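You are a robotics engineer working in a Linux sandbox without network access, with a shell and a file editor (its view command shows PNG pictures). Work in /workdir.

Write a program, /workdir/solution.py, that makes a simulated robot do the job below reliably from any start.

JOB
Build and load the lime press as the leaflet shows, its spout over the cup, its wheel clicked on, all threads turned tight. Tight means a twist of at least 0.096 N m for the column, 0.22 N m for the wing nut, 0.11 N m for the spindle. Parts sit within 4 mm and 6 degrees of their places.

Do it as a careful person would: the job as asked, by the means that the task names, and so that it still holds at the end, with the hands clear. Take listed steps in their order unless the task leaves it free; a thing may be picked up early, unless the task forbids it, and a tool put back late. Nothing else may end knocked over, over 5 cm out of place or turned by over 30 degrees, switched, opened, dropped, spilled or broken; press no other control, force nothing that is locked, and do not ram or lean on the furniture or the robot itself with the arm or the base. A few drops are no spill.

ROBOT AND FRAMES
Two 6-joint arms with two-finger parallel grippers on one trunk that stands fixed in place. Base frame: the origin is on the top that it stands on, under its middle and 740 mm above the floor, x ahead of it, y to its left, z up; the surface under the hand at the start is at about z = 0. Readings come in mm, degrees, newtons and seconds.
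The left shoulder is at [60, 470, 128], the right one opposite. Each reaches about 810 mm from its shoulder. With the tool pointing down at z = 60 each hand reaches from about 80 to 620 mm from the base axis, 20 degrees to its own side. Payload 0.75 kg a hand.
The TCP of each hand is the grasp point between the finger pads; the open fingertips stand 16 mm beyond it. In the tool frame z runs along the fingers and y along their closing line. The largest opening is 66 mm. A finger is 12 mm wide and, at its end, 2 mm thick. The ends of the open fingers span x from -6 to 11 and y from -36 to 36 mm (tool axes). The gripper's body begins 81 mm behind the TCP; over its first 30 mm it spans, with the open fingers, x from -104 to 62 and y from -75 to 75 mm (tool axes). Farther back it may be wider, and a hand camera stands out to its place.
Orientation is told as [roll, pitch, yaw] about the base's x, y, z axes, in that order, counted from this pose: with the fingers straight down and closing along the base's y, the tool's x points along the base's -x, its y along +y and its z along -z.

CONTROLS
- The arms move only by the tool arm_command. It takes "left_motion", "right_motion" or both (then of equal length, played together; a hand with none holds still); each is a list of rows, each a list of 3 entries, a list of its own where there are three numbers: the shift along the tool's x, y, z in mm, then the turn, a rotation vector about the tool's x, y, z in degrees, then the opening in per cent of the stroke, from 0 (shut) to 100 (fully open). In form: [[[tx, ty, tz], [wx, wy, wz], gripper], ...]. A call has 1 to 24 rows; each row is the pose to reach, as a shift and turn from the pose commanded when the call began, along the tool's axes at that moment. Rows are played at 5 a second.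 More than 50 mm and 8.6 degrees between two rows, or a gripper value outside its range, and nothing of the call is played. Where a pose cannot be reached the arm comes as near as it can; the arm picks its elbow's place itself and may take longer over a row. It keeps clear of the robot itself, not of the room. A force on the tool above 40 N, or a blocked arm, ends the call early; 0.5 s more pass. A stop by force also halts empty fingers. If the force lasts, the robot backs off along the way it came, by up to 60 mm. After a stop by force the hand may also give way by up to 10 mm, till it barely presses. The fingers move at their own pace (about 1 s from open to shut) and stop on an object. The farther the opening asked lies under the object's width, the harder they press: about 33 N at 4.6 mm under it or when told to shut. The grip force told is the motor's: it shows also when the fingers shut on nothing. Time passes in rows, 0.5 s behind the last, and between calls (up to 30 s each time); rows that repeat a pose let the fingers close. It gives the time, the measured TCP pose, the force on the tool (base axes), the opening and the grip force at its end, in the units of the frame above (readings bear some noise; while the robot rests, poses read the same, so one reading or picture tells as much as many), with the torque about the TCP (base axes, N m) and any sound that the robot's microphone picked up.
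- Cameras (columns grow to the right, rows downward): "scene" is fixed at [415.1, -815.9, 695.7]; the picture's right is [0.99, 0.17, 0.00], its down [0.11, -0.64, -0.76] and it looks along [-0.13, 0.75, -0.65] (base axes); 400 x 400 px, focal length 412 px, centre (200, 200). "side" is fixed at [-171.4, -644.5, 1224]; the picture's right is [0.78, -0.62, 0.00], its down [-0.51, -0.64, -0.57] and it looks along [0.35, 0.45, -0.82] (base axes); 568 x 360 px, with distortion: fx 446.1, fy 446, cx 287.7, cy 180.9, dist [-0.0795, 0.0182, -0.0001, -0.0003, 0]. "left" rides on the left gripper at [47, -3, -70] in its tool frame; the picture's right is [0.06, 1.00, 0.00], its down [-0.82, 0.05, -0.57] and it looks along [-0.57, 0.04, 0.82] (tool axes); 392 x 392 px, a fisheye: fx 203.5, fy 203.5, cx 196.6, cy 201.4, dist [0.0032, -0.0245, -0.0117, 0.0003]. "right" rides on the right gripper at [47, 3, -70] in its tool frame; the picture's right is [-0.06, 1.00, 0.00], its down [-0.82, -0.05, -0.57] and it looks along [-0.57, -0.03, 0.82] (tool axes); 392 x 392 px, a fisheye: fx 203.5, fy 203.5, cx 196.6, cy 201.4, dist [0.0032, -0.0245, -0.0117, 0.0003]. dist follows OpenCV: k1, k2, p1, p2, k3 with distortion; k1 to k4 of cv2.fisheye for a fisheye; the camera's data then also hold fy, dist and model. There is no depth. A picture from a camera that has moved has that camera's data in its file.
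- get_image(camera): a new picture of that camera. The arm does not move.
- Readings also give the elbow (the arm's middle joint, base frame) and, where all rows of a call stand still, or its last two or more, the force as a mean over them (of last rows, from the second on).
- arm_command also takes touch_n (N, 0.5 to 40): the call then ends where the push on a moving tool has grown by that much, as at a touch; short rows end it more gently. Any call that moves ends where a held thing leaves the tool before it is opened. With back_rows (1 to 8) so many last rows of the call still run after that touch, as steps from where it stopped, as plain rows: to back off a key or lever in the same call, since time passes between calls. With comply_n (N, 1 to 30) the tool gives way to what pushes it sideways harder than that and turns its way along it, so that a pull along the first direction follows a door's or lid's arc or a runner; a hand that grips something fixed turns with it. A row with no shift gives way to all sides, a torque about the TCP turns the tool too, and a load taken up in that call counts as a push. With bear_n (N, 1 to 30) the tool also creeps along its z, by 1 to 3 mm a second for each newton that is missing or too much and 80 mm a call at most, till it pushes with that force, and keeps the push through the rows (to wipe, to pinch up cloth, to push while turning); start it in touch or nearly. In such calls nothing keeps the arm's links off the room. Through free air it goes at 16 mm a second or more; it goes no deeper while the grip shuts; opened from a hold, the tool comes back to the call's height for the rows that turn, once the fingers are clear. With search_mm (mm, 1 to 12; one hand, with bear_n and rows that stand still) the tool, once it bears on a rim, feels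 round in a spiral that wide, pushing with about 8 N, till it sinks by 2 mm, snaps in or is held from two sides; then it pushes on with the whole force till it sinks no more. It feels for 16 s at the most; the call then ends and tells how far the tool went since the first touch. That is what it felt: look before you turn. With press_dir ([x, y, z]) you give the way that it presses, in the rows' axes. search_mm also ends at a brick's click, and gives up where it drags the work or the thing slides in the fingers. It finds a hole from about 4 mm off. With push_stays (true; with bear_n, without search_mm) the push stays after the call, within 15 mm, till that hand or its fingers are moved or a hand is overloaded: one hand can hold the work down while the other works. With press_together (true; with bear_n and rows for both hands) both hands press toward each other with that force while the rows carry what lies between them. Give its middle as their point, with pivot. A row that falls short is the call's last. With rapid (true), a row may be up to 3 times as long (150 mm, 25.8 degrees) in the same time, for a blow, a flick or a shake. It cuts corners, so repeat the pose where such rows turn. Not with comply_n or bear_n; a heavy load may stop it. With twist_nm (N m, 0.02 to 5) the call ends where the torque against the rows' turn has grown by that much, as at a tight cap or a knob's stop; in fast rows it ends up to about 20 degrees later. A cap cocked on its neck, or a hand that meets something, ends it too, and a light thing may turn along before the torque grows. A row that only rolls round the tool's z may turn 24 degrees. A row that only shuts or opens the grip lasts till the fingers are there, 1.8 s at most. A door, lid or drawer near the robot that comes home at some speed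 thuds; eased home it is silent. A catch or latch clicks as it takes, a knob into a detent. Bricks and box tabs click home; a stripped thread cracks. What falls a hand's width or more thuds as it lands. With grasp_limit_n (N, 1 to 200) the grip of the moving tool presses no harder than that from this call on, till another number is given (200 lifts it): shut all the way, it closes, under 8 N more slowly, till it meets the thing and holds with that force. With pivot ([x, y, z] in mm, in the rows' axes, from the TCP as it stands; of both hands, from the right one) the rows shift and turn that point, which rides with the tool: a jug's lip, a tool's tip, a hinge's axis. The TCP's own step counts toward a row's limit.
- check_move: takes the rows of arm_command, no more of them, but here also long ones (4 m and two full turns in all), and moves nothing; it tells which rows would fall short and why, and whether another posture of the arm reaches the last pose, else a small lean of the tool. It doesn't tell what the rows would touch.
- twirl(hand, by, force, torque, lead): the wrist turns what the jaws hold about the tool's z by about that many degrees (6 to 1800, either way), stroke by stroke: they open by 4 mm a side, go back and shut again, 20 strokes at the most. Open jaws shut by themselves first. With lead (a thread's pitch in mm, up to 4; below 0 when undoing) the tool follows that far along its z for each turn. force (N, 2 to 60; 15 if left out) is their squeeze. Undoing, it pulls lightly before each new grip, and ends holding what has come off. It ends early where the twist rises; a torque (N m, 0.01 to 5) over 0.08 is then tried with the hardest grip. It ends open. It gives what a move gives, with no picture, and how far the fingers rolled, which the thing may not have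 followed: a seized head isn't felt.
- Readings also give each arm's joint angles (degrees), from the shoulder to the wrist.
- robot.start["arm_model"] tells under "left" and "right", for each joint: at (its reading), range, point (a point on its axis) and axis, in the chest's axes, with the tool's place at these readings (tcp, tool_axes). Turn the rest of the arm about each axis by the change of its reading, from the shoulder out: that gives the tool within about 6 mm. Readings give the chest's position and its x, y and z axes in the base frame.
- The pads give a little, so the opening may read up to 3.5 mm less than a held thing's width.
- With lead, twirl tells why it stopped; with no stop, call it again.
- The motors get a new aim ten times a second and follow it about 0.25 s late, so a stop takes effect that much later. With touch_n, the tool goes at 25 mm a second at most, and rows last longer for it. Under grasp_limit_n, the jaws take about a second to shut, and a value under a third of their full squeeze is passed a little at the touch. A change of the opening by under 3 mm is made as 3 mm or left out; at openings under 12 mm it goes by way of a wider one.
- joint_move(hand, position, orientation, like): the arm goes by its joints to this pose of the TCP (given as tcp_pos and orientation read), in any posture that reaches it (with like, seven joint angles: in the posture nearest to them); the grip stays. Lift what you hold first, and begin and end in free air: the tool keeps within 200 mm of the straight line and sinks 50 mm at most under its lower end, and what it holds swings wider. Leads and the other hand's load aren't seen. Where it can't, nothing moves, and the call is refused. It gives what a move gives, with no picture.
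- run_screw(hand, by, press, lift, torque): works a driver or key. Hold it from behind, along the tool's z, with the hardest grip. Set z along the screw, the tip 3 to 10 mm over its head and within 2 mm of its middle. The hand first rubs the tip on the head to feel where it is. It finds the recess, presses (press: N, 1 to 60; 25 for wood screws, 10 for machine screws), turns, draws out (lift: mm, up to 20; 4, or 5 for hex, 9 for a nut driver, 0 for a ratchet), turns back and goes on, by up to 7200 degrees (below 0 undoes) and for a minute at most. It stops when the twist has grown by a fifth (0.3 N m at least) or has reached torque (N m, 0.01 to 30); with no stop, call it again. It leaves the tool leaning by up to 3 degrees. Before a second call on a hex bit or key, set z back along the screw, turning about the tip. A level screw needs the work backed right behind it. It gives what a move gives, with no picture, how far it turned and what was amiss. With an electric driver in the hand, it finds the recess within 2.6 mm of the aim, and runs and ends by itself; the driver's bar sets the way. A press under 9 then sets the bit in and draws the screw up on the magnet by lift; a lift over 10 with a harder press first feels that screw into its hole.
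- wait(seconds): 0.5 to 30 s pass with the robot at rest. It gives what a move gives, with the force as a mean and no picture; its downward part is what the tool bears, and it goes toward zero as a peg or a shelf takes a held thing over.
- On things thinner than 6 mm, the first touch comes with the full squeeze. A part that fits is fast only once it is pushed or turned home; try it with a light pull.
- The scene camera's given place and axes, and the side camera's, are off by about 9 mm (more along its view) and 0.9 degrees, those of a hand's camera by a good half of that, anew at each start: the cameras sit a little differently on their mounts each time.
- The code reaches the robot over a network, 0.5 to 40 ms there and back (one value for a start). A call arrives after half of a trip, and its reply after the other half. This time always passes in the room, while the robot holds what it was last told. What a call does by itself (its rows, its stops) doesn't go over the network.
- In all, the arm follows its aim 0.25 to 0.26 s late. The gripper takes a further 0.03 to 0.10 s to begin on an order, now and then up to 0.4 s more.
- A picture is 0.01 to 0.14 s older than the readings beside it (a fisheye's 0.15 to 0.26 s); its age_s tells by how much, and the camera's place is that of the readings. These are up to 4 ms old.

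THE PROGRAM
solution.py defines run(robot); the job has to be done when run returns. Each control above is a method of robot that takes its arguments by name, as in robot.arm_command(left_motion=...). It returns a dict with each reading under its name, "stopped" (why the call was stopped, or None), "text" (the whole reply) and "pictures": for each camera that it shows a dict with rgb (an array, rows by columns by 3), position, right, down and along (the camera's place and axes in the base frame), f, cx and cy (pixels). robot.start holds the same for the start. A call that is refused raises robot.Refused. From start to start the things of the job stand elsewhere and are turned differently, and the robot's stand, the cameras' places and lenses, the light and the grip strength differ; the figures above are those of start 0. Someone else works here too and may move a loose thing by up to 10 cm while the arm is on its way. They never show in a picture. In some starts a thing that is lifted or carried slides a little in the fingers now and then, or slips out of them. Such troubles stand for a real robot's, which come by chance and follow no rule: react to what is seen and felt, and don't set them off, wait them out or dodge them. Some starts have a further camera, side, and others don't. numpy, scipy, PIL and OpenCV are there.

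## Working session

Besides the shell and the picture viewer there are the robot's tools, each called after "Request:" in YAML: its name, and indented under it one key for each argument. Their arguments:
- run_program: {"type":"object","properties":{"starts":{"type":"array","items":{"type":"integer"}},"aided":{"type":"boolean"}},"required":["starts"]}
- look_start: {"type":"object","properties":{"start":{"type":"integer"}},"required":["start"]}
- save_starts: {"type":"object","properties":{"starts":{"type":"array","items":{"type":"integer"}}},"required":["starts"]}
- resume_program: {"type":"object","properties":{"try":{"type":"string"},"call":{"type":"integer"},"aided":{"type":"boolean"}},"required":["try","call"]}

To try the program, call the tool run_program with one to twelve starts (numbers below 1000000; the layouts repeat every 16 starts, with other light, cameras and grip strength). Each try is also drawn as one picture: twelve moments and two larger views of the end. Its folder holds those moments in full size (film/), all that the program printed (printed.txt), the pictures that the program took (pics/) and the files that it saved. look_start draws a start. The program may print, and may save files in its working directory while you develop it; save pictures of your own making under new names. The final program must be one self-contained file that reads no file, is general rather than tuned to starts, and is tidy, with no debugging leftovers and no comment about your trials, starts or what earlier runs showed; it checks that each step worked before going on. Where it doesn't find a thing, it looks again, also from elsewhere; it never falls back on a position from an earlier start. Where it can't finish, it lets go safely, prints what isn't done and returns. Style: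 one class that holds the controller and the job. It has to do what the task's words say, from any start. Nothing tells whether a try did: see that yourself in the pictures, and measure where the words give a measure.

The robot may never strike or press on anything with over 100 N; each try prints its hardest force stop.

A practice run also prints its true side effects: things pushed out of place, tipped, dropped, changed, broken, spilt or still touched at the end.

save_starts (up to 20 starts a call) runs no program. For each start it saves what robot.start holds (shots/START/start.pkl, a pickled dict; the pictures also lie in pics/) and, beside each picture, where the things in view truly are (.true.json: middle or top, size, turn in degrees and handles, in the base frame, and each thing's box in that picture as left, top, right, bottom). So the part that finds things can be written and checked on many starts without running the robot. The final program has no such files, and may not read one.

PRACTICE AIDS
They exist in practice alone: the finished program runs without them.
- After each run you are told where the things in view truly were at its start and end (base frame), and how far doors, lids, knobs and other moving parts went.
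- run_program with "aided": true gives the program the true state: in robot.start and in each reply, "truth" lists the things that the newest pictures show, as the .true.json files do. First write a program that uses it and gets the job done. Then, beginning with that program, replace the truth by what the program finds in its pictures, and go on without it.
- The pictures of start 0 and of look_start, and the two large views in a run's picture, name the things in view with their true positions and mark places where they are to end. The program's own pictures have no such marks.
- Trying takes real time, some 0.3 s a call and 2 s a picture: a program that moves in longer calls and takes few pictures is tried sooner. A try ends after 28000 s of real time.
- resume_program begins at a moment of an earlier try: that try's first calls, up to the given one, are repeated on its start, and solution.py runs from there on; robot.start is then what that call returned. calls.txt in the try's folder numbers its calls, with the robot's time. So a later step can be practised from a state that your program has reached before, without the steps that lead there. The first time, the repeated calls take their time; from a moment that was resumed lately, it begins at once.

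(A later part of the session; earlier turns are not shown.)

```bash
cd /workdir; cat src/c_parts.py src/d_search.py
```

```text
# ---------------------------------------------------------------- the parts (origin under the middle)

def shape(*solids, rims=(), hollow=None, cue=None, mark=None, period=0, lies=None):
    """hollow: radius, floor and top of a well. cue: the material that shows on the solid mark (or on all).

    period: the turn about z after which it looks the same, 0 if round. lies: its tilts when on its side.
    """
    height, solids[0].hollow = max(body.high[2] for body in solids), hollow
    return Data(solids=solids, rims=rims, hollow=hollow, cue=cue, marks=[mark] if mark else solids, period=period,
                lies=lies, height=height, middle=Z * height / 2)


def wing(side):
    rim = ((7.5, 1), (13.3, 3.2), (19.5, 11.5), (18.6, 17.8), (15.2, 20.6), (10.5, 18), (7.3, 10))
    return solid([[side * x, y, z] for x, z in rim for y in (-1.6, 1.6)])


PLATE_TOP, RING_AT, PRESS_AT, STUD_SPAN, STUD_TOP = 18.0, -45.1, 22.9, 70.0, 34.0
PEDESTAL = cylinder(30, PLATE_TOP, 60, (PRESS_AT, 0))
STUDS = [cylinder(3.7, PLATE_TOP, STUD_TOP, (PRESS_AT, side * STUD_SPAN)) for side in (1, -1)]
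PLATE = box((-76.6, 76.6), (-99.1, 99.1), (10.6, PLATE_TOP))
BASE = shape(box((-78, 78), (-100, 100), (0, PLATE_TOP)), PEDESTAL, cylinder(27, PLATE_TOP, 25, (RING_AT, 0)), *STUDS)
LEAFLET = shape(solid([[x, y, z] for x, z in ((182, 0), (332, 260), (420, 0), (420, 260)) for y in (-232, 228)]))
BLOCK_HOLE = np.array([101.0, -60.0, 41.0])
BLOCK = shape(box((-19.4, 19.4), (-19.4, 19.4), (-31, 0)),
              rims=[circle(6.3, 0), circle(27.4, 0, count=4) @ turn(Z * 45)])
TRAY = shape(box((-135, 135), (-120, 120), (0, 10)), solid(BLOCK.solids[0].corners + BLOCK_HOLE),
             *(box((8, 52), (y - 4, y + 4), (10, 22)) for y in (-45, 45)),
             *(cylinder(4, 10, 25, (x, 88)) for x in (-95, -35)), cue="tray")
TABLE = box((-900, 900), (-900, 900), (-50, 0))
COLUMN_PLACES = np.array([[100.0, 85.0, 10.0], [100.0, 25.0, 10.0]])
BOARD = shape(box((-135, 135), (-120, 120), (0, 10)), cue="white")

SHAPES = {
    "cup": shape(cylinder(21.9, 0, 36), rims=[circle(21.9, 36), circle(18.9, 36)], cue="blue", mark=cylinder(21, 20, 36)),
    "pan": shape(cylinder(41.9, 8.3, 27), cylinder(33, 0, 8.3), box((38, 59.5), (-6.2, 6.2), (11, 18.6)),
                 rims=[circle(41.5, 27)], hollow=(41.1, 11.2, 27), cue="grey", period=360),
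    "disc": shape(cylinder(25.3, 1.5, 8), rims=[circle(4.6, 8)], cue="black"),
    "basket": shape(cylinder(29.2, 0, 62), rims=[circle(28.8, 62)], hollow=(27.6, 0, 62), cue="grey",
                    mark=cylinder(29, 45, 62)),
    "lime": shape(cylinder(22.6, 0, 12), rims=[circle(20.7, 12)], cue="green"),
    "plunger": shape(cylinder(25.3, 0.5, 10), cylinder(8.7, 10, 56), rims=[circle(8.7, 56)], cue="wood",
                     mark=cylinder(25, 6, 14)),
    "column": shape(cylinder(9.6, 0, 138.5), cylinder(3.9, 138.5, 167), rims=[circle(9.6, 138.5)], cue="steel",
                    mark=cylinder(9.6, 136, 144)),
    "crossbar": shape(box((-88, 88), (-15, 15), (0, 12)), cylinder(11.9, 12, 18), cue="red", period=180,
                      rims=[circle(6.7, 18), *(circle(4.4, 12, (x, 0)) for x in (-STUD_SPAN, STUD_SPAN))]),
    "washer": shape(cylinder(11, 0, 3), rims=[circle(4.85, 3)], cue="steel"),
    "nut": shape(cylinder(7.8, 0, 9.6), wing(1), wing(-1), cue="brass", period=180, lies=90),
    "spindle": shape(cylinder(5.8, 0, 50), cylinder(14, 50, 66), cylinder(5.6, 66, 78), cue="steel", lies=81),
    "wheel": shape(solid(circle(28, 0), circle(28, 18), circle(26, 20)), cue="black"),
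}


PAD = np.array([3.0, 0.0, 16.5])
ANY_SPIN, LEANS, STEEP_LEANS = range(0, 360, 15), (0, 10, -10, 20, -20, 30, -30, 38, 46), (48, 56, 64, 75, 90, -48, -56, -64)


def grips(point, width, depth, squeeze=200, spins=ANY_SPIN, leans=LEANS, gap=16):
    """Tool poses in a part's axes that hold it at a point, with the fingertips reaching depth beyond it."""
    return [Data(tool=pose(point - axes @ (PAD - Z * depth), axes), point=point, lean=lean, width=width, squeeze=squeeze,
                 opening=min(OPEN, width + gap))
            for spin in spins for lean in leans for axes in [tool_axes(spin, lean)]]


GRIPS = {
    "cup": grips(Z * 27, 43.8, 11, squeeze=9),
    "pan": [grip for at in range(50, 320, 20)
            for grip in grips(turn(Z * at) @ [41.2, 0, 22], 1.6, 6, spins=(at + 90, at - 90), leans=LEANS[:7], gap=20)],
    "disc": grips(Z * 5.5, 50.6, 4, gap=12, leans=LEANS[:8]),
    "basket": grips(Z * 50, 58.4, 11, squeeze=20),
    "lime": grips(Z * 9, 45.2, 4, squeeze=5, leans=LEANS[:8]),
    "plunger": grips(Z * 49, 17.4, 8),
    "column": grips(Z * 126, 19.2, 13, leans=LEANS + STEEP_LEANS[:5]),
    "crossbar": grips(Z * 6.5, 30, 6, spins=(0, 180)),
    "washer": grips(Z * 1.5, 22, 3.5),
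    "nut": (grips(Z * 5.5, 15.6, 4, spins=(0, 180))
            + grips(Z * 13, 39, 4.5, spins=(90, 270), leans=LEANS + STEEP_LEANS, gap=12)),
    "spindle": grips(Z * 58, 28, 8, leans=LEANS + STEEP_LEANS),
    "wheel": grips(Z * 12, 56, 9),
}


def base_edges(eye):
    """The edges at which the base's red falls off: round the plate, at the ring and at the studs."""
    plate = line_edges(hull(PLATE.corners, eye), PLATE.centre, eye, spacing=0.018)
    pieces = [plate[(np.abs(plate[:, 0, 0]) < 68) | (np.abs(plate[:, 0, 1]) < 90)]]
    out = circle(1, 0)
    along, near = np.cross(Z, out), out @ (eye - X * RING_AT) > 25
    for radius, side in ((24.0, -1), (26.7, 1)):
        points = X * RING_AT + out * radius + Z * (PLATE_TOP + 7.3 * (near == (side < 0)))[:, None]
        pieces.append(np.stack([points, points + 0.3 * along, points + 0.3 * side * out], 1))
    for stud in STUDS:
        edges = line_edges(hull(stud.corners, eye), stud.centre, eye)
        pieces.append(np.stack([edges[:, 0], edges[:, 1], 2 * edges[:, 0] - edges[:, 2]], 1))
    edges = np.vstack(pieces)
    return edges[~hidden(edges[:, 0], eye, PEDESTAL)]


# ---------------------------------------------------------------- room that the hand needs

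def lattice(xs, ys, zs, spacing=16):
    axes = [np.linspace(low, high, int((high - low) / spacing) + 2) for low, high in (xs, ys, zs)]
    points = np.array(list(itertools.product(*axes)))
    return points[((points == points.min(0)) | (points == points.max(0))).any(1)]


HAND_POINTS = np.vstack([lattice((-42, 24), (-76, 76), (-110, -76)), lattice((-104, -42), (-24, 24), (-145, -84)),
                         lattice((30, 62), (-12, 12), (-96, -70)), lattice((-30, 30), (-30, 30), (-200, -125), 25)])
FINGER_POINTS = np.vstack([lattice((back, front), (0, thick), (z, z + 0.01), 10)[::2] for z, back, front, thick in (
    (16.5, -1, 9, 2), (8, -4, 10, 4), (0, -7, 11, 7), (-12, -14, 12, 11), (-25, -22, 14, 14), (-40, -31, 17, 17),
    (-56, -40, 20, 19))])


def finger_points(width):
    right = FINGER_POINTS + Y * width / 2
    return np.vstack([right, right * [1, -1, 1]])


def surface_points(solids):
    points = []
    for body in solids:
        corners = body.corners[::max(1, len(body.corners) // 20)]
        for edge in ConvexHull(corners).simplices[:, :2]:
            a, b = corners[edge]
            points.append(np.linspace(a, b, int(norm(a - b) / 14) + 2))
    return np.unique(np.round(np.vstack(points), 1), axis=0)


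def distance_to(obstacles, points):
    """The least distance of the points from any of these (frame, solids), at most 60 mm."""
    least = 60.0
    for frame, solids in obstacles:
        local = (points - frame[:3, 3]) @ frame[:3, :3]
        for body in solids:
            near = local[((local > body.low - least) & (local < body.high + least)).all(1)]
            if len(near):
                gaps = (near @ body.faces[:, :3].T + body.faces[:, 3]).max(1)
                if body.hollow:
                    radius, floor, _ = body.hollow
                    gaps = np.maximum(gaps, np.minimum(radius - np.hypot(*near[:, :2].T), near[:, 2] - floor))
                least = min(least, gaps.min())
            if least < 0:
                return least
    return least


def distance_to_link(points, a, b):
    along = np.clip((points - a) @ (b - a) / norm(b - a) ** 2, 0, 1)
    return np.linalg.norm(points - a - along[:, None] * (b - a), axis=1).min()


def site(on, position, entry, step=2.0, release=0.0, yaw=0):
    """A seat on a part (or on the base), entered at the height entry; the hand lets go at the height release."""
    return Data(on=on, at=pose(position, turn(Z * yaw)), entry=entry, step=step, release=release)


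THREADS = {
    "column": Data(height=126, depth=13, opening=31, squeeze=16, notice=0.06, torque=0.18, hold=4, steps=10, pitch=1.25, lowest=18, strokes=14),
    "nut": Data(height=6, depth=3, opening=50, squeeze=200, notice=0.07, torque=0.34, hold=1, steps=22, pitch=1.25, lowest=173, strokes=14),
    "spindle": Data(height=58, depth=7, opening=40, squeeze=14, notice=0.06, torque=0.2, hold=2, steps=10, pitch=2, lowest=126, strokes=40),
}


# ---------------------------------------------------------------- finding parts in pictures

def ramp(values, low, high):
    return np.clip((values - low) / (high - low), 0, 1)


def white_of(views):
    """The colour of a white-grey surface in a camera's pictures, from its least warm bright pixels."""
    colours = np.log(np.vstack([view.rgb[view.blocked == 0] for view in views]) + 4.0)
    level = np.percentile(colours[:, 1], 75)
    colours = colours[(colours[:, 1] > np.median(colours[:, 1])) & (colours.max(1) < np.log(250))]
    warmth = colours[:, 0] - colours[:, 2]
    white = np.median(colours[warmth <= np.percentile(warmth, 8)], 0)
    return np.clip(white - white[1], [-0.08, 0, -0.2], [0.13, 0, 0.05]) + level


def cue_images(rgb, white):
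    """How much each pixel looks like each material."""
    logs = np.log(cv2.GaussianBlur(rgb.astype(np.float32), (0, 0), 0.6) + 4) - white.astype(np.float32)
    light = logs[..., 1]
    red, blue = logs[..., 0] - light, logs[..., 2] - light
    neutral = ramp(red - blue, 0.4, 0.24) * ramp(blue - red, 0.4, 0.25)
    brown = ramp(red - blue, 0.3, 0.45) * ramp(red + blue, 0.25, 0.15) * ramp(red, 0.05, 0.15)
    return dict(blue=ramp(blue - red, 0.2, 0.45), green=ramp(red, 0.06, -0.03) * ramp(blue, -0.2, -0.45),
                red=ramp(red + blue, 0.2, 0.45), brass=ramp(blue + 0.3 * red, -0.38, -0.6) * ramp(red, -0.02, 0.05),
                black=neutral * ramp(light, -0.55, -0.9), steel=neutral * ramp(light, -1.5, -1.1),
                grey=neutral * ramp(light, -0.05, -0.3) * ramp(light, -1.5, -1.1),
                white=neutral * ramp(light, -0.4, -0.15), wood=brown * ramp(light, 0.0, -0.2) * ramp(red + blue, -0.04, -0.1),
                tray=brown * ramp(red + blue, -0.09, -0.04) * ramp(light, -0.05, -0.25))


GRID_STEP = 2.0
GRID = np.stack(np.meshgrid(np.arange(40, 640, GRID_STEP), np.arange(-600, 600, GRID_STEP), indexing="ij"), -1)


def plan_view(views, cue, height, window=np.s_[:]):
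    """A cue on a level plane, as all views together show it, and how well each place is seen."""
    points = np.dstack([GRID[window], np.full(GRID[window].shape[:2], float(height))])
    total, seen = 0.0, 0.0
    for view in views:
        pixels, ray = project(view, points), view.camera[:3, 3] - points
        distance = np.linalg.norm(ray, axis=2)
        weight = (sample(view.blocked, pixels, 1) == 0) * ramp(ray[..., 2] / distance, 0.4, 1) ** 2 * (300 / distance) ** 2
        total, seen = total + weight * sample(view.cues[cue], pixels), seen + weight
    return (total / (seen + 1e-3)).astype(np.float32), seen


def clear_sight(points, eye, obstacles):
    """Whether each point can be seen from the eye past these (frame, solids)."""
    clear = np.ones(len(points), bool)
    for frame, solids in obstacles:
        local, start = (points - frame[:3, 3]) @ frame[:3, :3], (eye - frame[:3, 3]) @ frame[:3, :3]
        low, high = np.minimum(local.min(0, initial=1e4), start), np.maximum(local.max(0, initial=-1e4), start)
        for body in solids:
            if (body.high > low).all() and (body.low < high).all():
                past = ~hidden(local + 2 * unit(start - local), start, body)
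                if body.hollow:
                    radius, floor, top = body.hollow
                    at_top = local + (start - local) * ((top - local[:, 2]) / (start[2] - local[:, 2]))[:, None]
                    past |= (np.hypot(*at_top[:, :2].T) < radius) & (np.hypot(*local[:, :2].T) < radius) & (local[:, 2] > floor - 3)
                clear &= past
    return clear


def fit_part(form, guess, views, doubt, reaches, wobble=0.12, hiding=()):
    """Lays a shape on its edges in the views. doubt: how far the guess may be off (shift and turn)."""
    middle = place(guess, form.middle)
    hiding = [(inverse(guess) @ frame, solids) for frame, solids in hiding]

    def frame_of(x):
        return moved(swung(guess, middle, x[3:6]), x[:3])

    def frames_of(x):
        frame = frame_of(x)
        return [pose(rotation=turn([*x[6 + 2 * index:][:2], 0])) @ inverse(view.camera) @ frame
                for index, view in enumerate(views)]

    def edges(eye):
        found = outline(form, eye)
        clear = clear_sight(found[:, 0], eye, hiding)
        return found[clear] if clear.any() else found

    sights = [Data(lens=view.lens, image=view.image, blocked=view.blocked, edges=edges) for view in views]
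    information = np.eye(6 + 2 * len(views)) / (wobble if len(views) > 1 else 0.01) ** 2
    information[:6, :6] = np.diag(np.asarray(doubt, float) ** -2) if np.ndim(doubt) == 1 else np.linalg.inv(doubt)
    result = fit(sights, frames_of, information, reaches)
    result.frame, result.doubt = frame_of(result.x), np.linalg.inv(result.information)[:6, :6]
    return result


def edges_met(view, field, edges, shifts):
    """How well edge samples, moved by each of the shifts, meet the edges of a view."""
    along = unit(project(view, edges[:, 1]) - project(view, edges[:, 0]))
    direction = np.c_[along[:, 1] ** 2 - along[:, 0] ** 2, -2 * along[:, 0] * along[:, 1]]
    return (sample(field, project(view, edges[:, 0] + shifts[:, None])) * direction).sum((1, 2))


def best_shifts(form, guesses, views, span, hiding=(), count=3):
    """The frames near the guesses at which a shape's outline meets most edges; span is the range in x, y, z."""
    axes = [np.arange(-(half // 1.5), half // 1.5 + 1) * 1.5 for half in span]
    shifts = np.array(list(itertools.product(*axes)))
    scores = np.zeros((len(guesses), len(shifts)))
    for view in views:
        eye, field = view.camera[:3, 3], edge_field(view.image) * (view.blocked == 0)[..., None]
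        for guess, score in zip(guesses, scores):
            edges = place(guess, outline(form, place(inverse(guess), eye), spacing=0.016))
            edges = edges[clear_sight(edges[:, 0], eye, hiding)]
            score += edges_met(view, field, edges, shifts) / (len(edges) + 20)
    found = []
    for _ in range(count):
        guess, shift = np.unravel_index(scores.argmax(), scores.shape)
        found.append(moved(guesses[guess], shifts[shift]))
        scores[guess, np.linalg.norm(shifts - shifts[shift], axis=1) < 3.5] = -np.inf
    return found


def refit(form, guesses, views, span, tilt, hiding=(), wobble=0.12):
    """The best fit of a shape near any of the guesses; tilt is how far these may be turned out of level."""
    doubt = (2, 2, min(2.0, span[2] + 0.5), tilt, tilt, 6)
    fits = [fit_part(form, frame, views, doubt, (4, 2.5, 2) if tilt < 2 else (6, 4, 2.5, 2), wobble, hiding)
            for frame in best_shifts(form, guesses, views, span, hiding, 3 if len(guesses) == 1 else 6)]
    return max(fits, key=lambda result: result.support)


def aim_spout(form, frame, views, hiding=()):
    """Fits the pan anew after turning it so that its spout meets most edges."""
    guesses = [frame @ pose(rotation=turn(Z * yaw)) for yaw in np.arange(0, 360, 1.5)]
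    scores = np.zeros(len(guesses))
    for view in views:
        field = edge_field(view.image) * (view.blocked == 0)[..., None]
        for index, guess in enumerate(guesses):
            eye = place(inverse(guess), view.camera[:3, 3])
            edges = line_edges(hull(form.solids[2].corners, eye), form.solids[2].centre, eye, spacing=0.006)
            edges = place(guess, edges[~hidden(edges[:, 0], eye, form.solids[0])])
            scores[index] += edges_met(view, field, edges, np.zeros((1, 3)))[0]
    best = guesses[np.argmax(scores + 0.5 * (np.roll(scores, 1) + np.roll(scores, -1)))]
    return fit_part(form, best, views, (1, 1, 0.5, 0.3, 0.3, 2), (2.5, 2), hiding=hiding)


def levelled(form, frame):
    return pose(place(frame, form.middle) - form.middle, turn(Z * heading(frame[:3, 0])))


def rest_near(form, frame, views, hiding=(), span=9):
    """The pose in which a loose part rests, found anew round an earlier estimate."""
    middle, axis = place(frame, form.middle), frame[:3, 2]
    if abs(axis[2]) < 0.6:
        rolls = (-16, 0, 16) if form.period else (0,)
        guesses = [swung(swung(frame, middle, axis * roll), middle, Z * yaw) for roll in rolls for yaw in range(0, 360, 15)]
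        rough = best_shifts(form, guesses, views, (4.5, 4.5, 3), hiding, 4)
        return refit(form, rough + [frame], views, (span, span, 4.5), 6, hiding)
    if form.height > 100:
        return refit(form, [pose(middle - form.middle)], views, (span + 4, span + 4, 1.5), 0.4, hiding)
    level = levelled(form, frame)
    result = refit(form, [frame, level], views, (span, span, 6), 6, hiding)
    if result.support < 0.6:
        tipped = [swung(level, middle, turn(Z * side) @ X * 15) for side in range(0, 360, 45)]
        result = max(result, refit(form, tipped, views, (span + 4, span + 4, 7.5), 6, hiding), key=lambda each: each.support)
    flat = refit(form, [levelled(form, result.frame)], views, (3, 3, 3), 0.4, hiding)
    if flat.support > 0.9 * result.support:
        result = flat
    return aim_spout(form, result.frame, views, hiding) if form.period == 360 else result


def colour_match(form, frame, views):
    """How much of a shape's own material the views show inside its outline."""
    values = []
    for view in views:
        inside = paint(np.zeros_like(view.blocked), view.lens, inverse(view.camera) @ frame, form.marks)
        values.append(view.cues[form.cue][(inside > 0) & (view.blocked == 0)])
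    values = np.hstack(values)
    return float(values.mean()) if len(values) else 0.0


def find_patch(views, cue, height, closing, free=lambda point: True):
    """The frame of the largest oblong of a material, with x along its long side."""
    window = np.s_[::2, ::2]
    patch = (plan_view(views, cue, height, window)[0] > 0.45).astype(np.uint8)
    patch = cv2.morphologyEx(patch, cv2.MORPH_OPEN, np.ones((3, 3), np.uint8))
    patch = cv2.morphologyEx(patch, cv2.MORPH_CLOSE, np.ones((closing, closing), np.uint8))
    patch = cv2.morphologyEx(patch, cv2.MORPH_OPEN, np.ones((11, 11), np.uint8))
    count, labels = cv2.connectedComponents(patch)
    patches = [GRID[window][labels == label] for label in range(1, count)]
    patches = [points for points in patches if len(points) > 1000 and free(np.r_[points.mean(0), height])]
    if not patches:
        return None
    points = max(patches, key=len)
    centre, size, yaw = cv2.minAreaRect(points.astype(np.float32))
    return pose([*centre, 0], turn(Z * (yaw + 90 * (size[0] < size[1]))))


def resting(form, tilt):
    """The shape on a floor at height 0, its middle over the origin; when tilted its top points along x."""
    axes = turn(Y * tilt) @ turn(Z * 90 * (tilt % 180 > 0))
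    low = min((body.corners @ axes[2]).min() for body in form.solids)
    return pose(-axes @ form.middle * [1, 1, 0] - Z * low, axes)


def likely_places(form, views, tilts):
    """Poses at which the shape's material stands out from its surroundings, as (contrast, frame)."""
    found, floor = [], 20 if form.height < 5 else 5
    for tilt in tilts:
        rest = resting(form, tilt)
        marks = [place(rest, body.corners) for body in (form.solids if tilt else form.marks)]
        plan, seen = plan_view(views, form.cue, floor + np.vstack(marks)[:, 2].mean() + 2)
        period = 360 if tilt % 180 else form.period
        yaws = np.arange(0, period, 15) if period else [0]
        half = int(np.abs(np.vstack(marks)[:, :2]).max() / GRID_STEP) + 8
        scores = []
        for yaw in yaws:
            inside = np.zeros((2 * half + 1,) * 2, np.uint8)
            for mark in marks:
                cells = (mark @ turn(Z * yaw).T)[:, 1::-1] / GRID_STEP + half
                cv2.fillConvexPoly(inside, cv2.convexHull(np.round(cells * 4).astype(np.int32)), 1, shift=2)
            around = grown(inside, 5) - grown(inside, 1)
            scores.append(cv2.filter2D(plan, -1, inside / inside.sum() - around / around.sum(), borderType=cv2.BORDER_REPLICATE))
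        score = np.max(scores, 0) * (seen > 0.15)
        for _ in range(14):
            cell = np.unravel_index(score.argmax(), score.shape)
            if score[cell] > 0.1:
                yaw = yaws[np.argmax([each[cell] for each in scores])]
                found.append((score[cell], pose([*GRID[cell], floor], turn(Z * yaw)) @ rest))
            cv2.circle(score, (int(cell[1]), int(cell[0])), int(0.6 * half), 0, -1)
    return sorted(found, key=lambda entry: -entry[0])


def best_views(form, frame, views, count):
    """Those views that show most of a shape, and largest."""
    def worth(view):
        points = place(frame, np.vstack([body.corners for body in form.marks]))
        free = (sample(view.blocked, project(view, points), 1) == 0).mean()
        return free ** 2 / norm(points.mean(0) - view.camera[:3, 3]) if free > 0.4 else 0
    return [view for view in sorted(views, key=worth, reverse=True)[:count] if worth(view) > 0]


def sightings(form, views, tilts, free, known):
    """Likely poses of a shape at free places, the best match first; known things are left out of the views."""
    masked = []
    for view in views:
        cover = np.zeros_like(view.blocked)
        for frame, solids in known:
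            paint(cover, view.lens, inverse(view.camera) @ frame, solids)
        masked.append(Data(**{**vars(view), "blocked": view.blocked | grown(cover, 2)}))
    found = []
    places = [entry for entry in likely_places(form, masked, tilts) if free(place(entry[1], form.middle))]
    for contrast, frame in places[:8]:
        showing = best_views(form, frame, masked, 3)
        if showing:
            result = refit(form, [frame], showing, (9, 9, 7.5), 2 if form.height > 100 else 7, wobble=0.25)
            found.append(Data(frame=result.frame, match=contrast + 1.5 * result.support, contrast=contrast, support=result.support))
    return sorted(found, key=lambda entry: -entry.match)
```

```bash
cd /workdir; cat src/m_motion.py src/n_sight.py src/o_stock.py
```

```text
class Trouble(Exception):
    """A step has not come out as it should."""


ARM_DOUBT = np.array([1.2, 0.7, 0.7, 2, 2, 2, 4, 4, 5, 0.5, 0.5, 0.5])
POSTURE_DOUBT = 0.1
STOCK = ("crossbar", "column", "column", "cup", "lime", "lime", "plunger", "wheel", "disc", "pan", "basket", "nut", "nut",
         "washer", "washer", "spindle")


class LimePress:
    def __init__(self, robot):
        self.robot = robot
        self.reply = robot.start
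        self.arms = {}
        for index, hand in enumerate(HANDS):
            picture = robot.start["pictures"][hand]
            left, _, right = np.linalg.svd(np.array([picture[key] for key in ("right", "down", "along")]).T)
            self.arms[hand] = Data(
                name=hand, side=1 - 2 * index, errors=slice(12 * index, 12 * index + 12),
                shoulder=np.round(robot.start["chest position"]) + robot.start["arm_model"][hand]["point"][1],
                lens=Data(f=picture["f"], centre=np.array([picture["cx"], picture["cy"]]), dist=picture["dist"]),
                mount=inverse(self.read_pose(hand)) @ pose(picture["position"], left @ right),
                play=np.zeros(6), white=None, local=np.zeros(6), opening=OPEN, load=None, hold=None, grip=None)
        self.errors = np.zeros(27)
        self.doubt = np.diag(np.r_[ARM_DOUBT, ARM_DOUBT, 15, 15, 4] ** 2)
        self.base_guess = self.busy = None
        self.boards, self.parts = {}, []

    # ------------------------------------------------------------ where the arms are

    def read_pose(self, hand):
        roll, pitch, yaw = self.reply[hand + "_orientation"]
        return pose(self.reply[hand + "_tcp_pos"], turn(Z * yaw) @ turn(Y * pitch) @ turn(X * roll) @ DOWN)

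    def read_joints(self, arm):
        return joints_for(arm.shoulder, self.read_pose(arm.name))

    def offsets(self, arm):
        return self.errors[arm.errors][:6] + arm.local

    def joints(self, arm):
        return self.read_joints(arm) + self.offsets(arm)

    def tool(self, arm):
        return forward(arm.shoulder, self.joints(arm))

    def width(self, arm):
        return self.reply[arm.name + "_grip_width"]

    def base(self, errors=None):
        x, y, yaw = (self.errors if errors is None else errors)[24:]
        return nudged(self.base_guess, np.array([x, y, 0, 0, 0, yaw]))

    # ------------------------------------------------------------ moving

    def send(self, arm, rows, **options):
        rows = [[row[:3, 3].tolist(), turn_vector(row[:3, :3]).tolist(), arm.opening / OPEN * 100] for row in rows]
        self.reply = self.robot.arm_command(**{arm.name + "_motion": rows}, **options)
        return not self.reply["stopped"] and "out of reach" not in self.reply["text"]

    def run_joints(self, arm, track, contact=False, **options):
        """Follows joint angles, leading each joint by its sag and by the play that friction causes."""
        last, play = self.read_joints(arm), arm.play
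        aims = [forward(arm.shoulder, last + sag(arm.shoulder, last) + play)]
        limit = 3 if options.get("rapid") else 1
        for q in np.array(track) - self.offsets(arm):
            play = play + (np.sign(q - last) * JOINT_PLAY - play) * ramp(np.abs(q - last), 0.015, 0.045)
            last, aim = q, q + sag(arm.shoulder, q) + play
            before = aims[-1]
            step = difference(forward(arm.shoulder, aim), before)
            count = int(max(norm(step[:3]) / 49, norm(step[3:]) / 8.4) / limit) + 1
            aims += [nudged(before, step * (index + 1) / count) for index in range(count)]
        for first in range(0, len(aims) - 1, 24):
            arrived = self.send(arm, [inverse(aims[first]) @ row for row in aims[first + 1:first + 25]], **options)
            if not arrived:
                break
        now = self.read_joints(arm)
        lead = aim - now - sag(arm.shoulder, now)
        if not arrived:
            arm.play = -sag(arm.shoulder, now) if self.reply["stopped"] else np.zeros(6)
        else:
            arm.play = lead if contact else np.clip(lead, -1.15 * JOINT_PLAY, 1.15 * JOINT_PLAY)
        return arrived

    def paced(self, arm, joints_at, pace, ease=True):
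        """Rows along a way, none longer than pace, the last ones shorter."""
        samples = [forward(arm.shoulder, joints_at(part)) for part in np.linspace(0, 1, 9)]
        steps = np.array([difference(b, a) for a, b in zip(samples, samples[1:])])
        count = 8 * max(np.linalg.norm(steps[:, :3], axis=1).max() / pace,
                        np.linalg.norm(steps[:, 3:], axis=1).max() / min(15.0, pace / 3))
        parts = list(np.linspace(0, 1, int(count) + 2)[1:])
        if ease:
            parts[-1:] = [1 - 0.4 / len(parts), 1 - 0.12 / len(parts), 1]
        return [joints_at(part) for part in parts]

    def slide(self, arm, goal, pace=20.0, **options):
        """Moves the tool on a straight line."""
        start = self.tool(arm)
        step = difference(goal, start)
        track = self.paced(arm, lambda part: joints_for(arm.shoulder, nudged(start, step * part)), pace)
        return self.run_joints(arm, track, **options)

    def grip(self, arm, width, **options):
        arm.opening = float(np.clip(width, 0, OPEN))
        self.send(arm, [np.eye(4)], **options)

    # ------------------------------------------------------------ finding a way

    def obstacles(self, without=()):
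        found = [(part.frame, part.shape.solids) for part in [*self.boards.values(), *self.parts]
                 if part.frame is not None and not any(part is other for other in without)]
        if self.base_guess is not None:
            found += [(self.base(), BASE.solids + LEAFLET.solids)]
        return found

    def clearance(self, arm, q, obstacles, carried):
        """The room around the hand, the forearm and the carried points (tool axes) at these joint angles."""
        elbow, wrist, _, tool = arm_frames(arm.shoulder, q)
        points = place(tool, np.vstack([HAND_POINTS, carried]))
        forearm = np.linspace(wrist, elbow, 20) - Z * 32
        own = min(distance_to_link(points, arm.shoulder - Z * 128, arm.shoulder) - 62,
                  distance_to_link(points, arm.shoulder, elbow) - 45)
        return min(distance_to(obstacles, np.vstack([points, forearm])), points[:, 2].min(), own + 15)

    def carried_points(self, arm):
        points = finger_points(self.width(arm))
        return np.vstack([points, place(arm.hold, surface_points(arm.load.shape.solids))]) if arm.load else points

    def travel(self, arm, goal, pace=48.0):
        """Takes the hand to a pose by the shortest of several arches that leaves room all round."""
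        if self.busy not in (None, arm):
            other, self.busy = self.busy, None
            self.park(other)
        self.busy, arm.local = arm, np.zeros(6)
        obstacles, carried = self.obstacles([arm.load]), self.carried_points(arm)
        ends = self.joints(arm), joints_for(arm.shoulder, goal)
        frames = [forward(arm.shoulder, q) for q in ends]

        def raised(frame, height, pull):
            inward = unit((arm.shoulder - frame[:3, 3]) * [1, 1, 0])
            pull = min(pull, max(0.0, norm((arm.shoulder - frame[:3, 3])[:2]) - 280))
            frame = moved(frame, Z * max(0.0, height - frame[2, 3]) + inward * pull)
            for _ in range(20):
                if norm(frame[:3, 3] - HAND_LENGTH * frame[:3, 2] - arm.shoulder) < 597:
                    break
                frame = moved(frame, inward * 8)
            return np.clip(joints_for(arm.shoulder, frame), *JOINT_LIMITS)

        def length(a, b):
            return max(norm(forward(arm.shoulder, a)[:3, 3] - forward(arm.shoulder, b)[:3, 3]),
                       2.5 * np.abs(a - b).max())

        wanted = [min(30.0, self.clearance(arm, q, obstacles, carried)) - 1.5 for q in ends]
        lowest = min(frame[2, 3] for frame in frames)
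        routes = [list(ends)] + [[ends[0], *(raised(frame, height, pull) for frame in frames), ends[1]]
                                 for height in lowest + np.array([20, 50, 90, 130, 180, 240]) for pull in (0, 70, 160)]
        best, best_cost = None, np.inf
        for total, route in sorted(((sum(map(length, r, r[1:])), r) for r in routes), key=lambda entry: entry[0]):
            cost, gone = total, 0.0
            for a, b in zip(route, route[1:]):
                span = length(a, b)
                count = int(span / 14) + 1
                for part in (np.arange(count) + 0.5) / count:
                    if cost >= best_cost:
                        break
                    at = gone + part * span
                    need = min(30.0, wanted[0] + 0.15 * at, wanted[1] + 0.15 * (total - at))
                    room = self.clearance(arm, a + part * (b - a), obstacles, carried)
                    cost += 0.5 * max(0.0, need - room) ** 2 + 3000 * (room < min(4.0, need))
                gone += span
            if cost < best_cost:
                best, best_cost = route, cost
        if best_cost > 3000:
            raise Trouble(f"the {arm.name} arm finds no free way")
        track = []
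        for a, b in zip(best, best[1:]):
            if b is best[-1] or length(a, b) > 1:
                track += self.paced(arm, lambda part: a + part * (b - a), pace, ease=b is best[-1])
        return self.run_joints(arm, track, rapid=True)

    def facing(self, arm, azimuth, radius, height, lean=0.0, roll=0.0):
        """A pose given from the arm's shoulder, with the azimuth counted towards the other arm."""
        yaw = -arm.side * azimuth
        position = arm.shoulder * [1, 1, 0] + turn(Z * yaw) @ [radius, 0, height]
        return pose(position, tool_axes(yaw + roll, lean))

    def park(self, arm):
        self.travel(arm, self.facing(arm, 10, 270, 230))
        self.busy = None

    # ------------------------------------------------------------ looking

    def look(self, arm):
        self.reply = self.robot.wait(seconds=0.5)
        rgb = self.robot.get_image(camera=arm.name)["pictures"][arm.name]["rgb"]
        view = Data(arm=arm, lens=arm.lens, rgb=rgb, image=colour_image(rgb), joints=self.read_joints(arm),
                    width=self.width(arm), local=arm.local)
        if arm.white is not None:
            view.cues = cue_images(rgb, arm.white)
        return self.aligned(view)

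    def camera(self, view, errors, local):
        own = errors[view.arm.errors]
        return forward(view.arm.shoulder, view.joints + own[:6] + local) @ nudged(view.arm.mount, own[6:])

    def aligned(self, view):
        """Brings a view's camera pose and the mask of its own gripper up to date."""
        view.camera = self.camera(view, self.errors, view.local)
        view.mount = nudged(view.arm.mount, self.errors[view.arm.errors][6:])
        view.blocked = grown(gripper_mask(view.lens, view.mount, view.width, view.rgb.shape[:2]), 3)
        return view

    def learn_mount(self, arm, views):
        """Finds how the camera sits on the gripper from the outlines of the fingers."""
        sights = [Data(lens=arm.lens, image=dark_image(view.rgb), blocked=0 * view.blocked,
                       edges=lambda eye, width=view.width: finger_edges(width)) for view in views]
        prior = np.diag(ARM_DOUBT[6:] ** -2)
        result = fit(sights, lambda x: [inverse(nudged(arm.mount, x))] * len(views), prior, (30, 20, 12, 6, 3, 2))
        if result.support > 0.4:
            own = slice(arm.errors.start + 6, arm.errors.stop)
            self.errors[own] = result.x
            self.doubt[own, own] = np.linalg.inv(result.information) + np.diag([0.2, 0.2, 0.5, 0.1, 0.1, 0.1]) ** 2

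    def learn_from_base(self, view, reaches=(6, 4, 2.5), hiding=()):
        """Refines the errors of the arm and the place of the base from the base's edges in a view."""
        blocked = self.aligned(view).blocked.copy()
        for frame, solids in hiding:
            paint(blocked, view.lens, inverse(view.camera) @ frame, solids)
        information = np.eye(33) / POSTURE_DOUBT ** 2
        information[:27, :27] = np.linalg.inv(self.doubt)

        def frames_of(x):
            errors = self.errors + x[:27]
            return [inverse(self.camera(view, errors, x[27:])) @ self.base(errors)]

        sight = Data(lens=view.lens, image=red_image(view.rgb), blocked=grown(blocked, 3), edges=base_edges)
        result = fit([sight], frames_of, information, reaches)
        if result.count < 30 or result.support < 0.45:
            return False
        self.errors = self.errors + result.x[:27]
        self.doubt = np.linalg.inv(result.information)[:27, :27]
        view.local = result.x[27:]
        self.aligned(view)
        for part in self.parts:
            if part.seat is not None:
                part.frame = self.base() @ part.seat
        return True

    def survey(self, arm, shift=0):
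        """Views of the arm's half of the table."""
        views = []
        stops = ((48, 440, 8), (46, 290, 0), (14, 290, 0), (20, 440, 5))
        for azimuth, radius, lean in stops:
            self.travel(arm, self.facing(arm, azimuth + shift, radius, 245, lean))
            views.append(self.look(arm))
        return views

    def look_round(self, shift):
        return [view for arm in self.arms.values() for view in self.survey(arm, shift)]

    def viewpoint(self, target, yaw, lean, distance):
        """The tool pose that shows a point at this distance from the camera, clear of the fingers."""
        axes = tool_axes(yaw, lean)
        return pose(target - axes @ ([47, 0, -70] + distance * unit([-0.3, 0, 1])), axes)

    def calibrate(self):
        """Looks the table over, finds the base and learns from it how far the arms' readings are off."""
        left, right = self.arms.values()
        views = []
        for arm in (left, right):
            own = self.survey(arm)
            self.learn_mount(arm, own)
            arm.white = white_of([self.aligned(view) for view in own])
            for view in own:
                view.cues = cue_images(view.rgb, arm.white)
            views += own
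        patch = find_patch(views, "red", PLATE_TOP, 4)
        if patch is None:
            raise Trouble("the base is not to be seen")
        self.base_guess = pose(patch[:3, 3], turn(Z * wrap(heading(patch[:3, 1]), 180)))
        for arm in (right, left):
            for roll, lean, distance in ((0, 12, 300), (55, 10, 280), (0, 30, 300)):
                views.append(self.view_base(arm, roll, lean, distance, 225))
            self.park(arm)
        for view in views[:8]:
            self.learn_from_base(view, (10, 6, 4, 2.5))
        return [self.aligned(view) for view in views]

    def view_base(self, arm, roll, lean, distance, lowest):
        middle = place(self.base(), [0, 0, PLATE_TOP])
        azimuth = heading(middle - arm.shoulder)
        goal = self.viewpoint(middle, azimuth - arm.side * roll, lean, distance)
        goal = moved(goal, Z * max(0.0, lowest - goal[2, 3]))
        while reach_to_spare(arm.shoulder, goal) < 5 and norm((goal[:3, 3] - arm.shoulder)[:2]) > 350:
            goal = moved(goal, turn(Z * azimuth) @ X * -10)
        self.travel(arm, goal)
        view = self.look(arm)
        self.learn_from_base(view, (22, 14, 8, 5, 3, 2.5))
        return view

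    # ------------------------------------------------------------ finding the parts

    def take_stock(self, views):
        """Notes where the boards and all parts lie."""
        for kind, form, closing in (("board", BOARD, 4), ("tray", TRAY, 11)):
            patch = find_patch(views, form.cue, 10, closing, self.is_free)
            if patch is not None:
                guesses = [patch @ pose(rotation=turn(Z * yaw)) for yaw in (0, 90, 180, 270)]
                fits = [fit_part(form, guess, best_views(form, guess, views, 4), (10, 10, 0.3, 0.1, 0.1, 4),
                                 (12, 8, 4, 2.5), 0.25) for guess in guesses]
                self.boards[kind] = Data(frame=max(fits, key=lambda result: result.support).frame, shape=form)
        for kind in STOCK:
            part = Data(kind=kind, shape=SHAPES[kind], frame=None, seat=None, misses=[])
            self.parts.append(part)
            part.frame = next(iter(self.spot(part, views)), None)

    def is_free(self, point, part=None):
        """Whether a loose part may lie here: not under the leaflet, within the press or within another part."""
        x, y, _ = place(inverse(self.base()), point)
        others = [(other.frame, other.shape.solids) for other in self.parts if other is not part and other.frame is not None]
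        return (not (x > 186 and abs(y) < 212 + 35 * (x > 200)) and distance_to(others + [(self.base(), BASE.solids)], point[None]) > 3
                and all(norm(point[:2] - arm.shoulder[:2]) > 95 for arm in self.arms.values())
                and not (part and any(norm(point - miss) < 15 for miss in part.misses)))

    def spot(self, part, views):
        """The free places at which the views may show a part, the likeliest first."""
        form = part.shape
        known = self.obstacles([part] + [board for kind, board in self.boards.items() if kind == "tray" or form.cue != "steel"])
        found = sightings(form, views, (0, form.lies) if form.lies else (0,), lambda point: self.is_free(point, part), known)
        frames = [entry.frame for entry in found]
        if part.kind == "column" and "tray" in self.boards:
            stands = [pose(point) for point in place(self.boards["tray"].frame, COLUMN_PLACES)]
            frames = [frame for frame in stands if self.is_free(place(frame, form.middle), part)] + frames
        return frames
```

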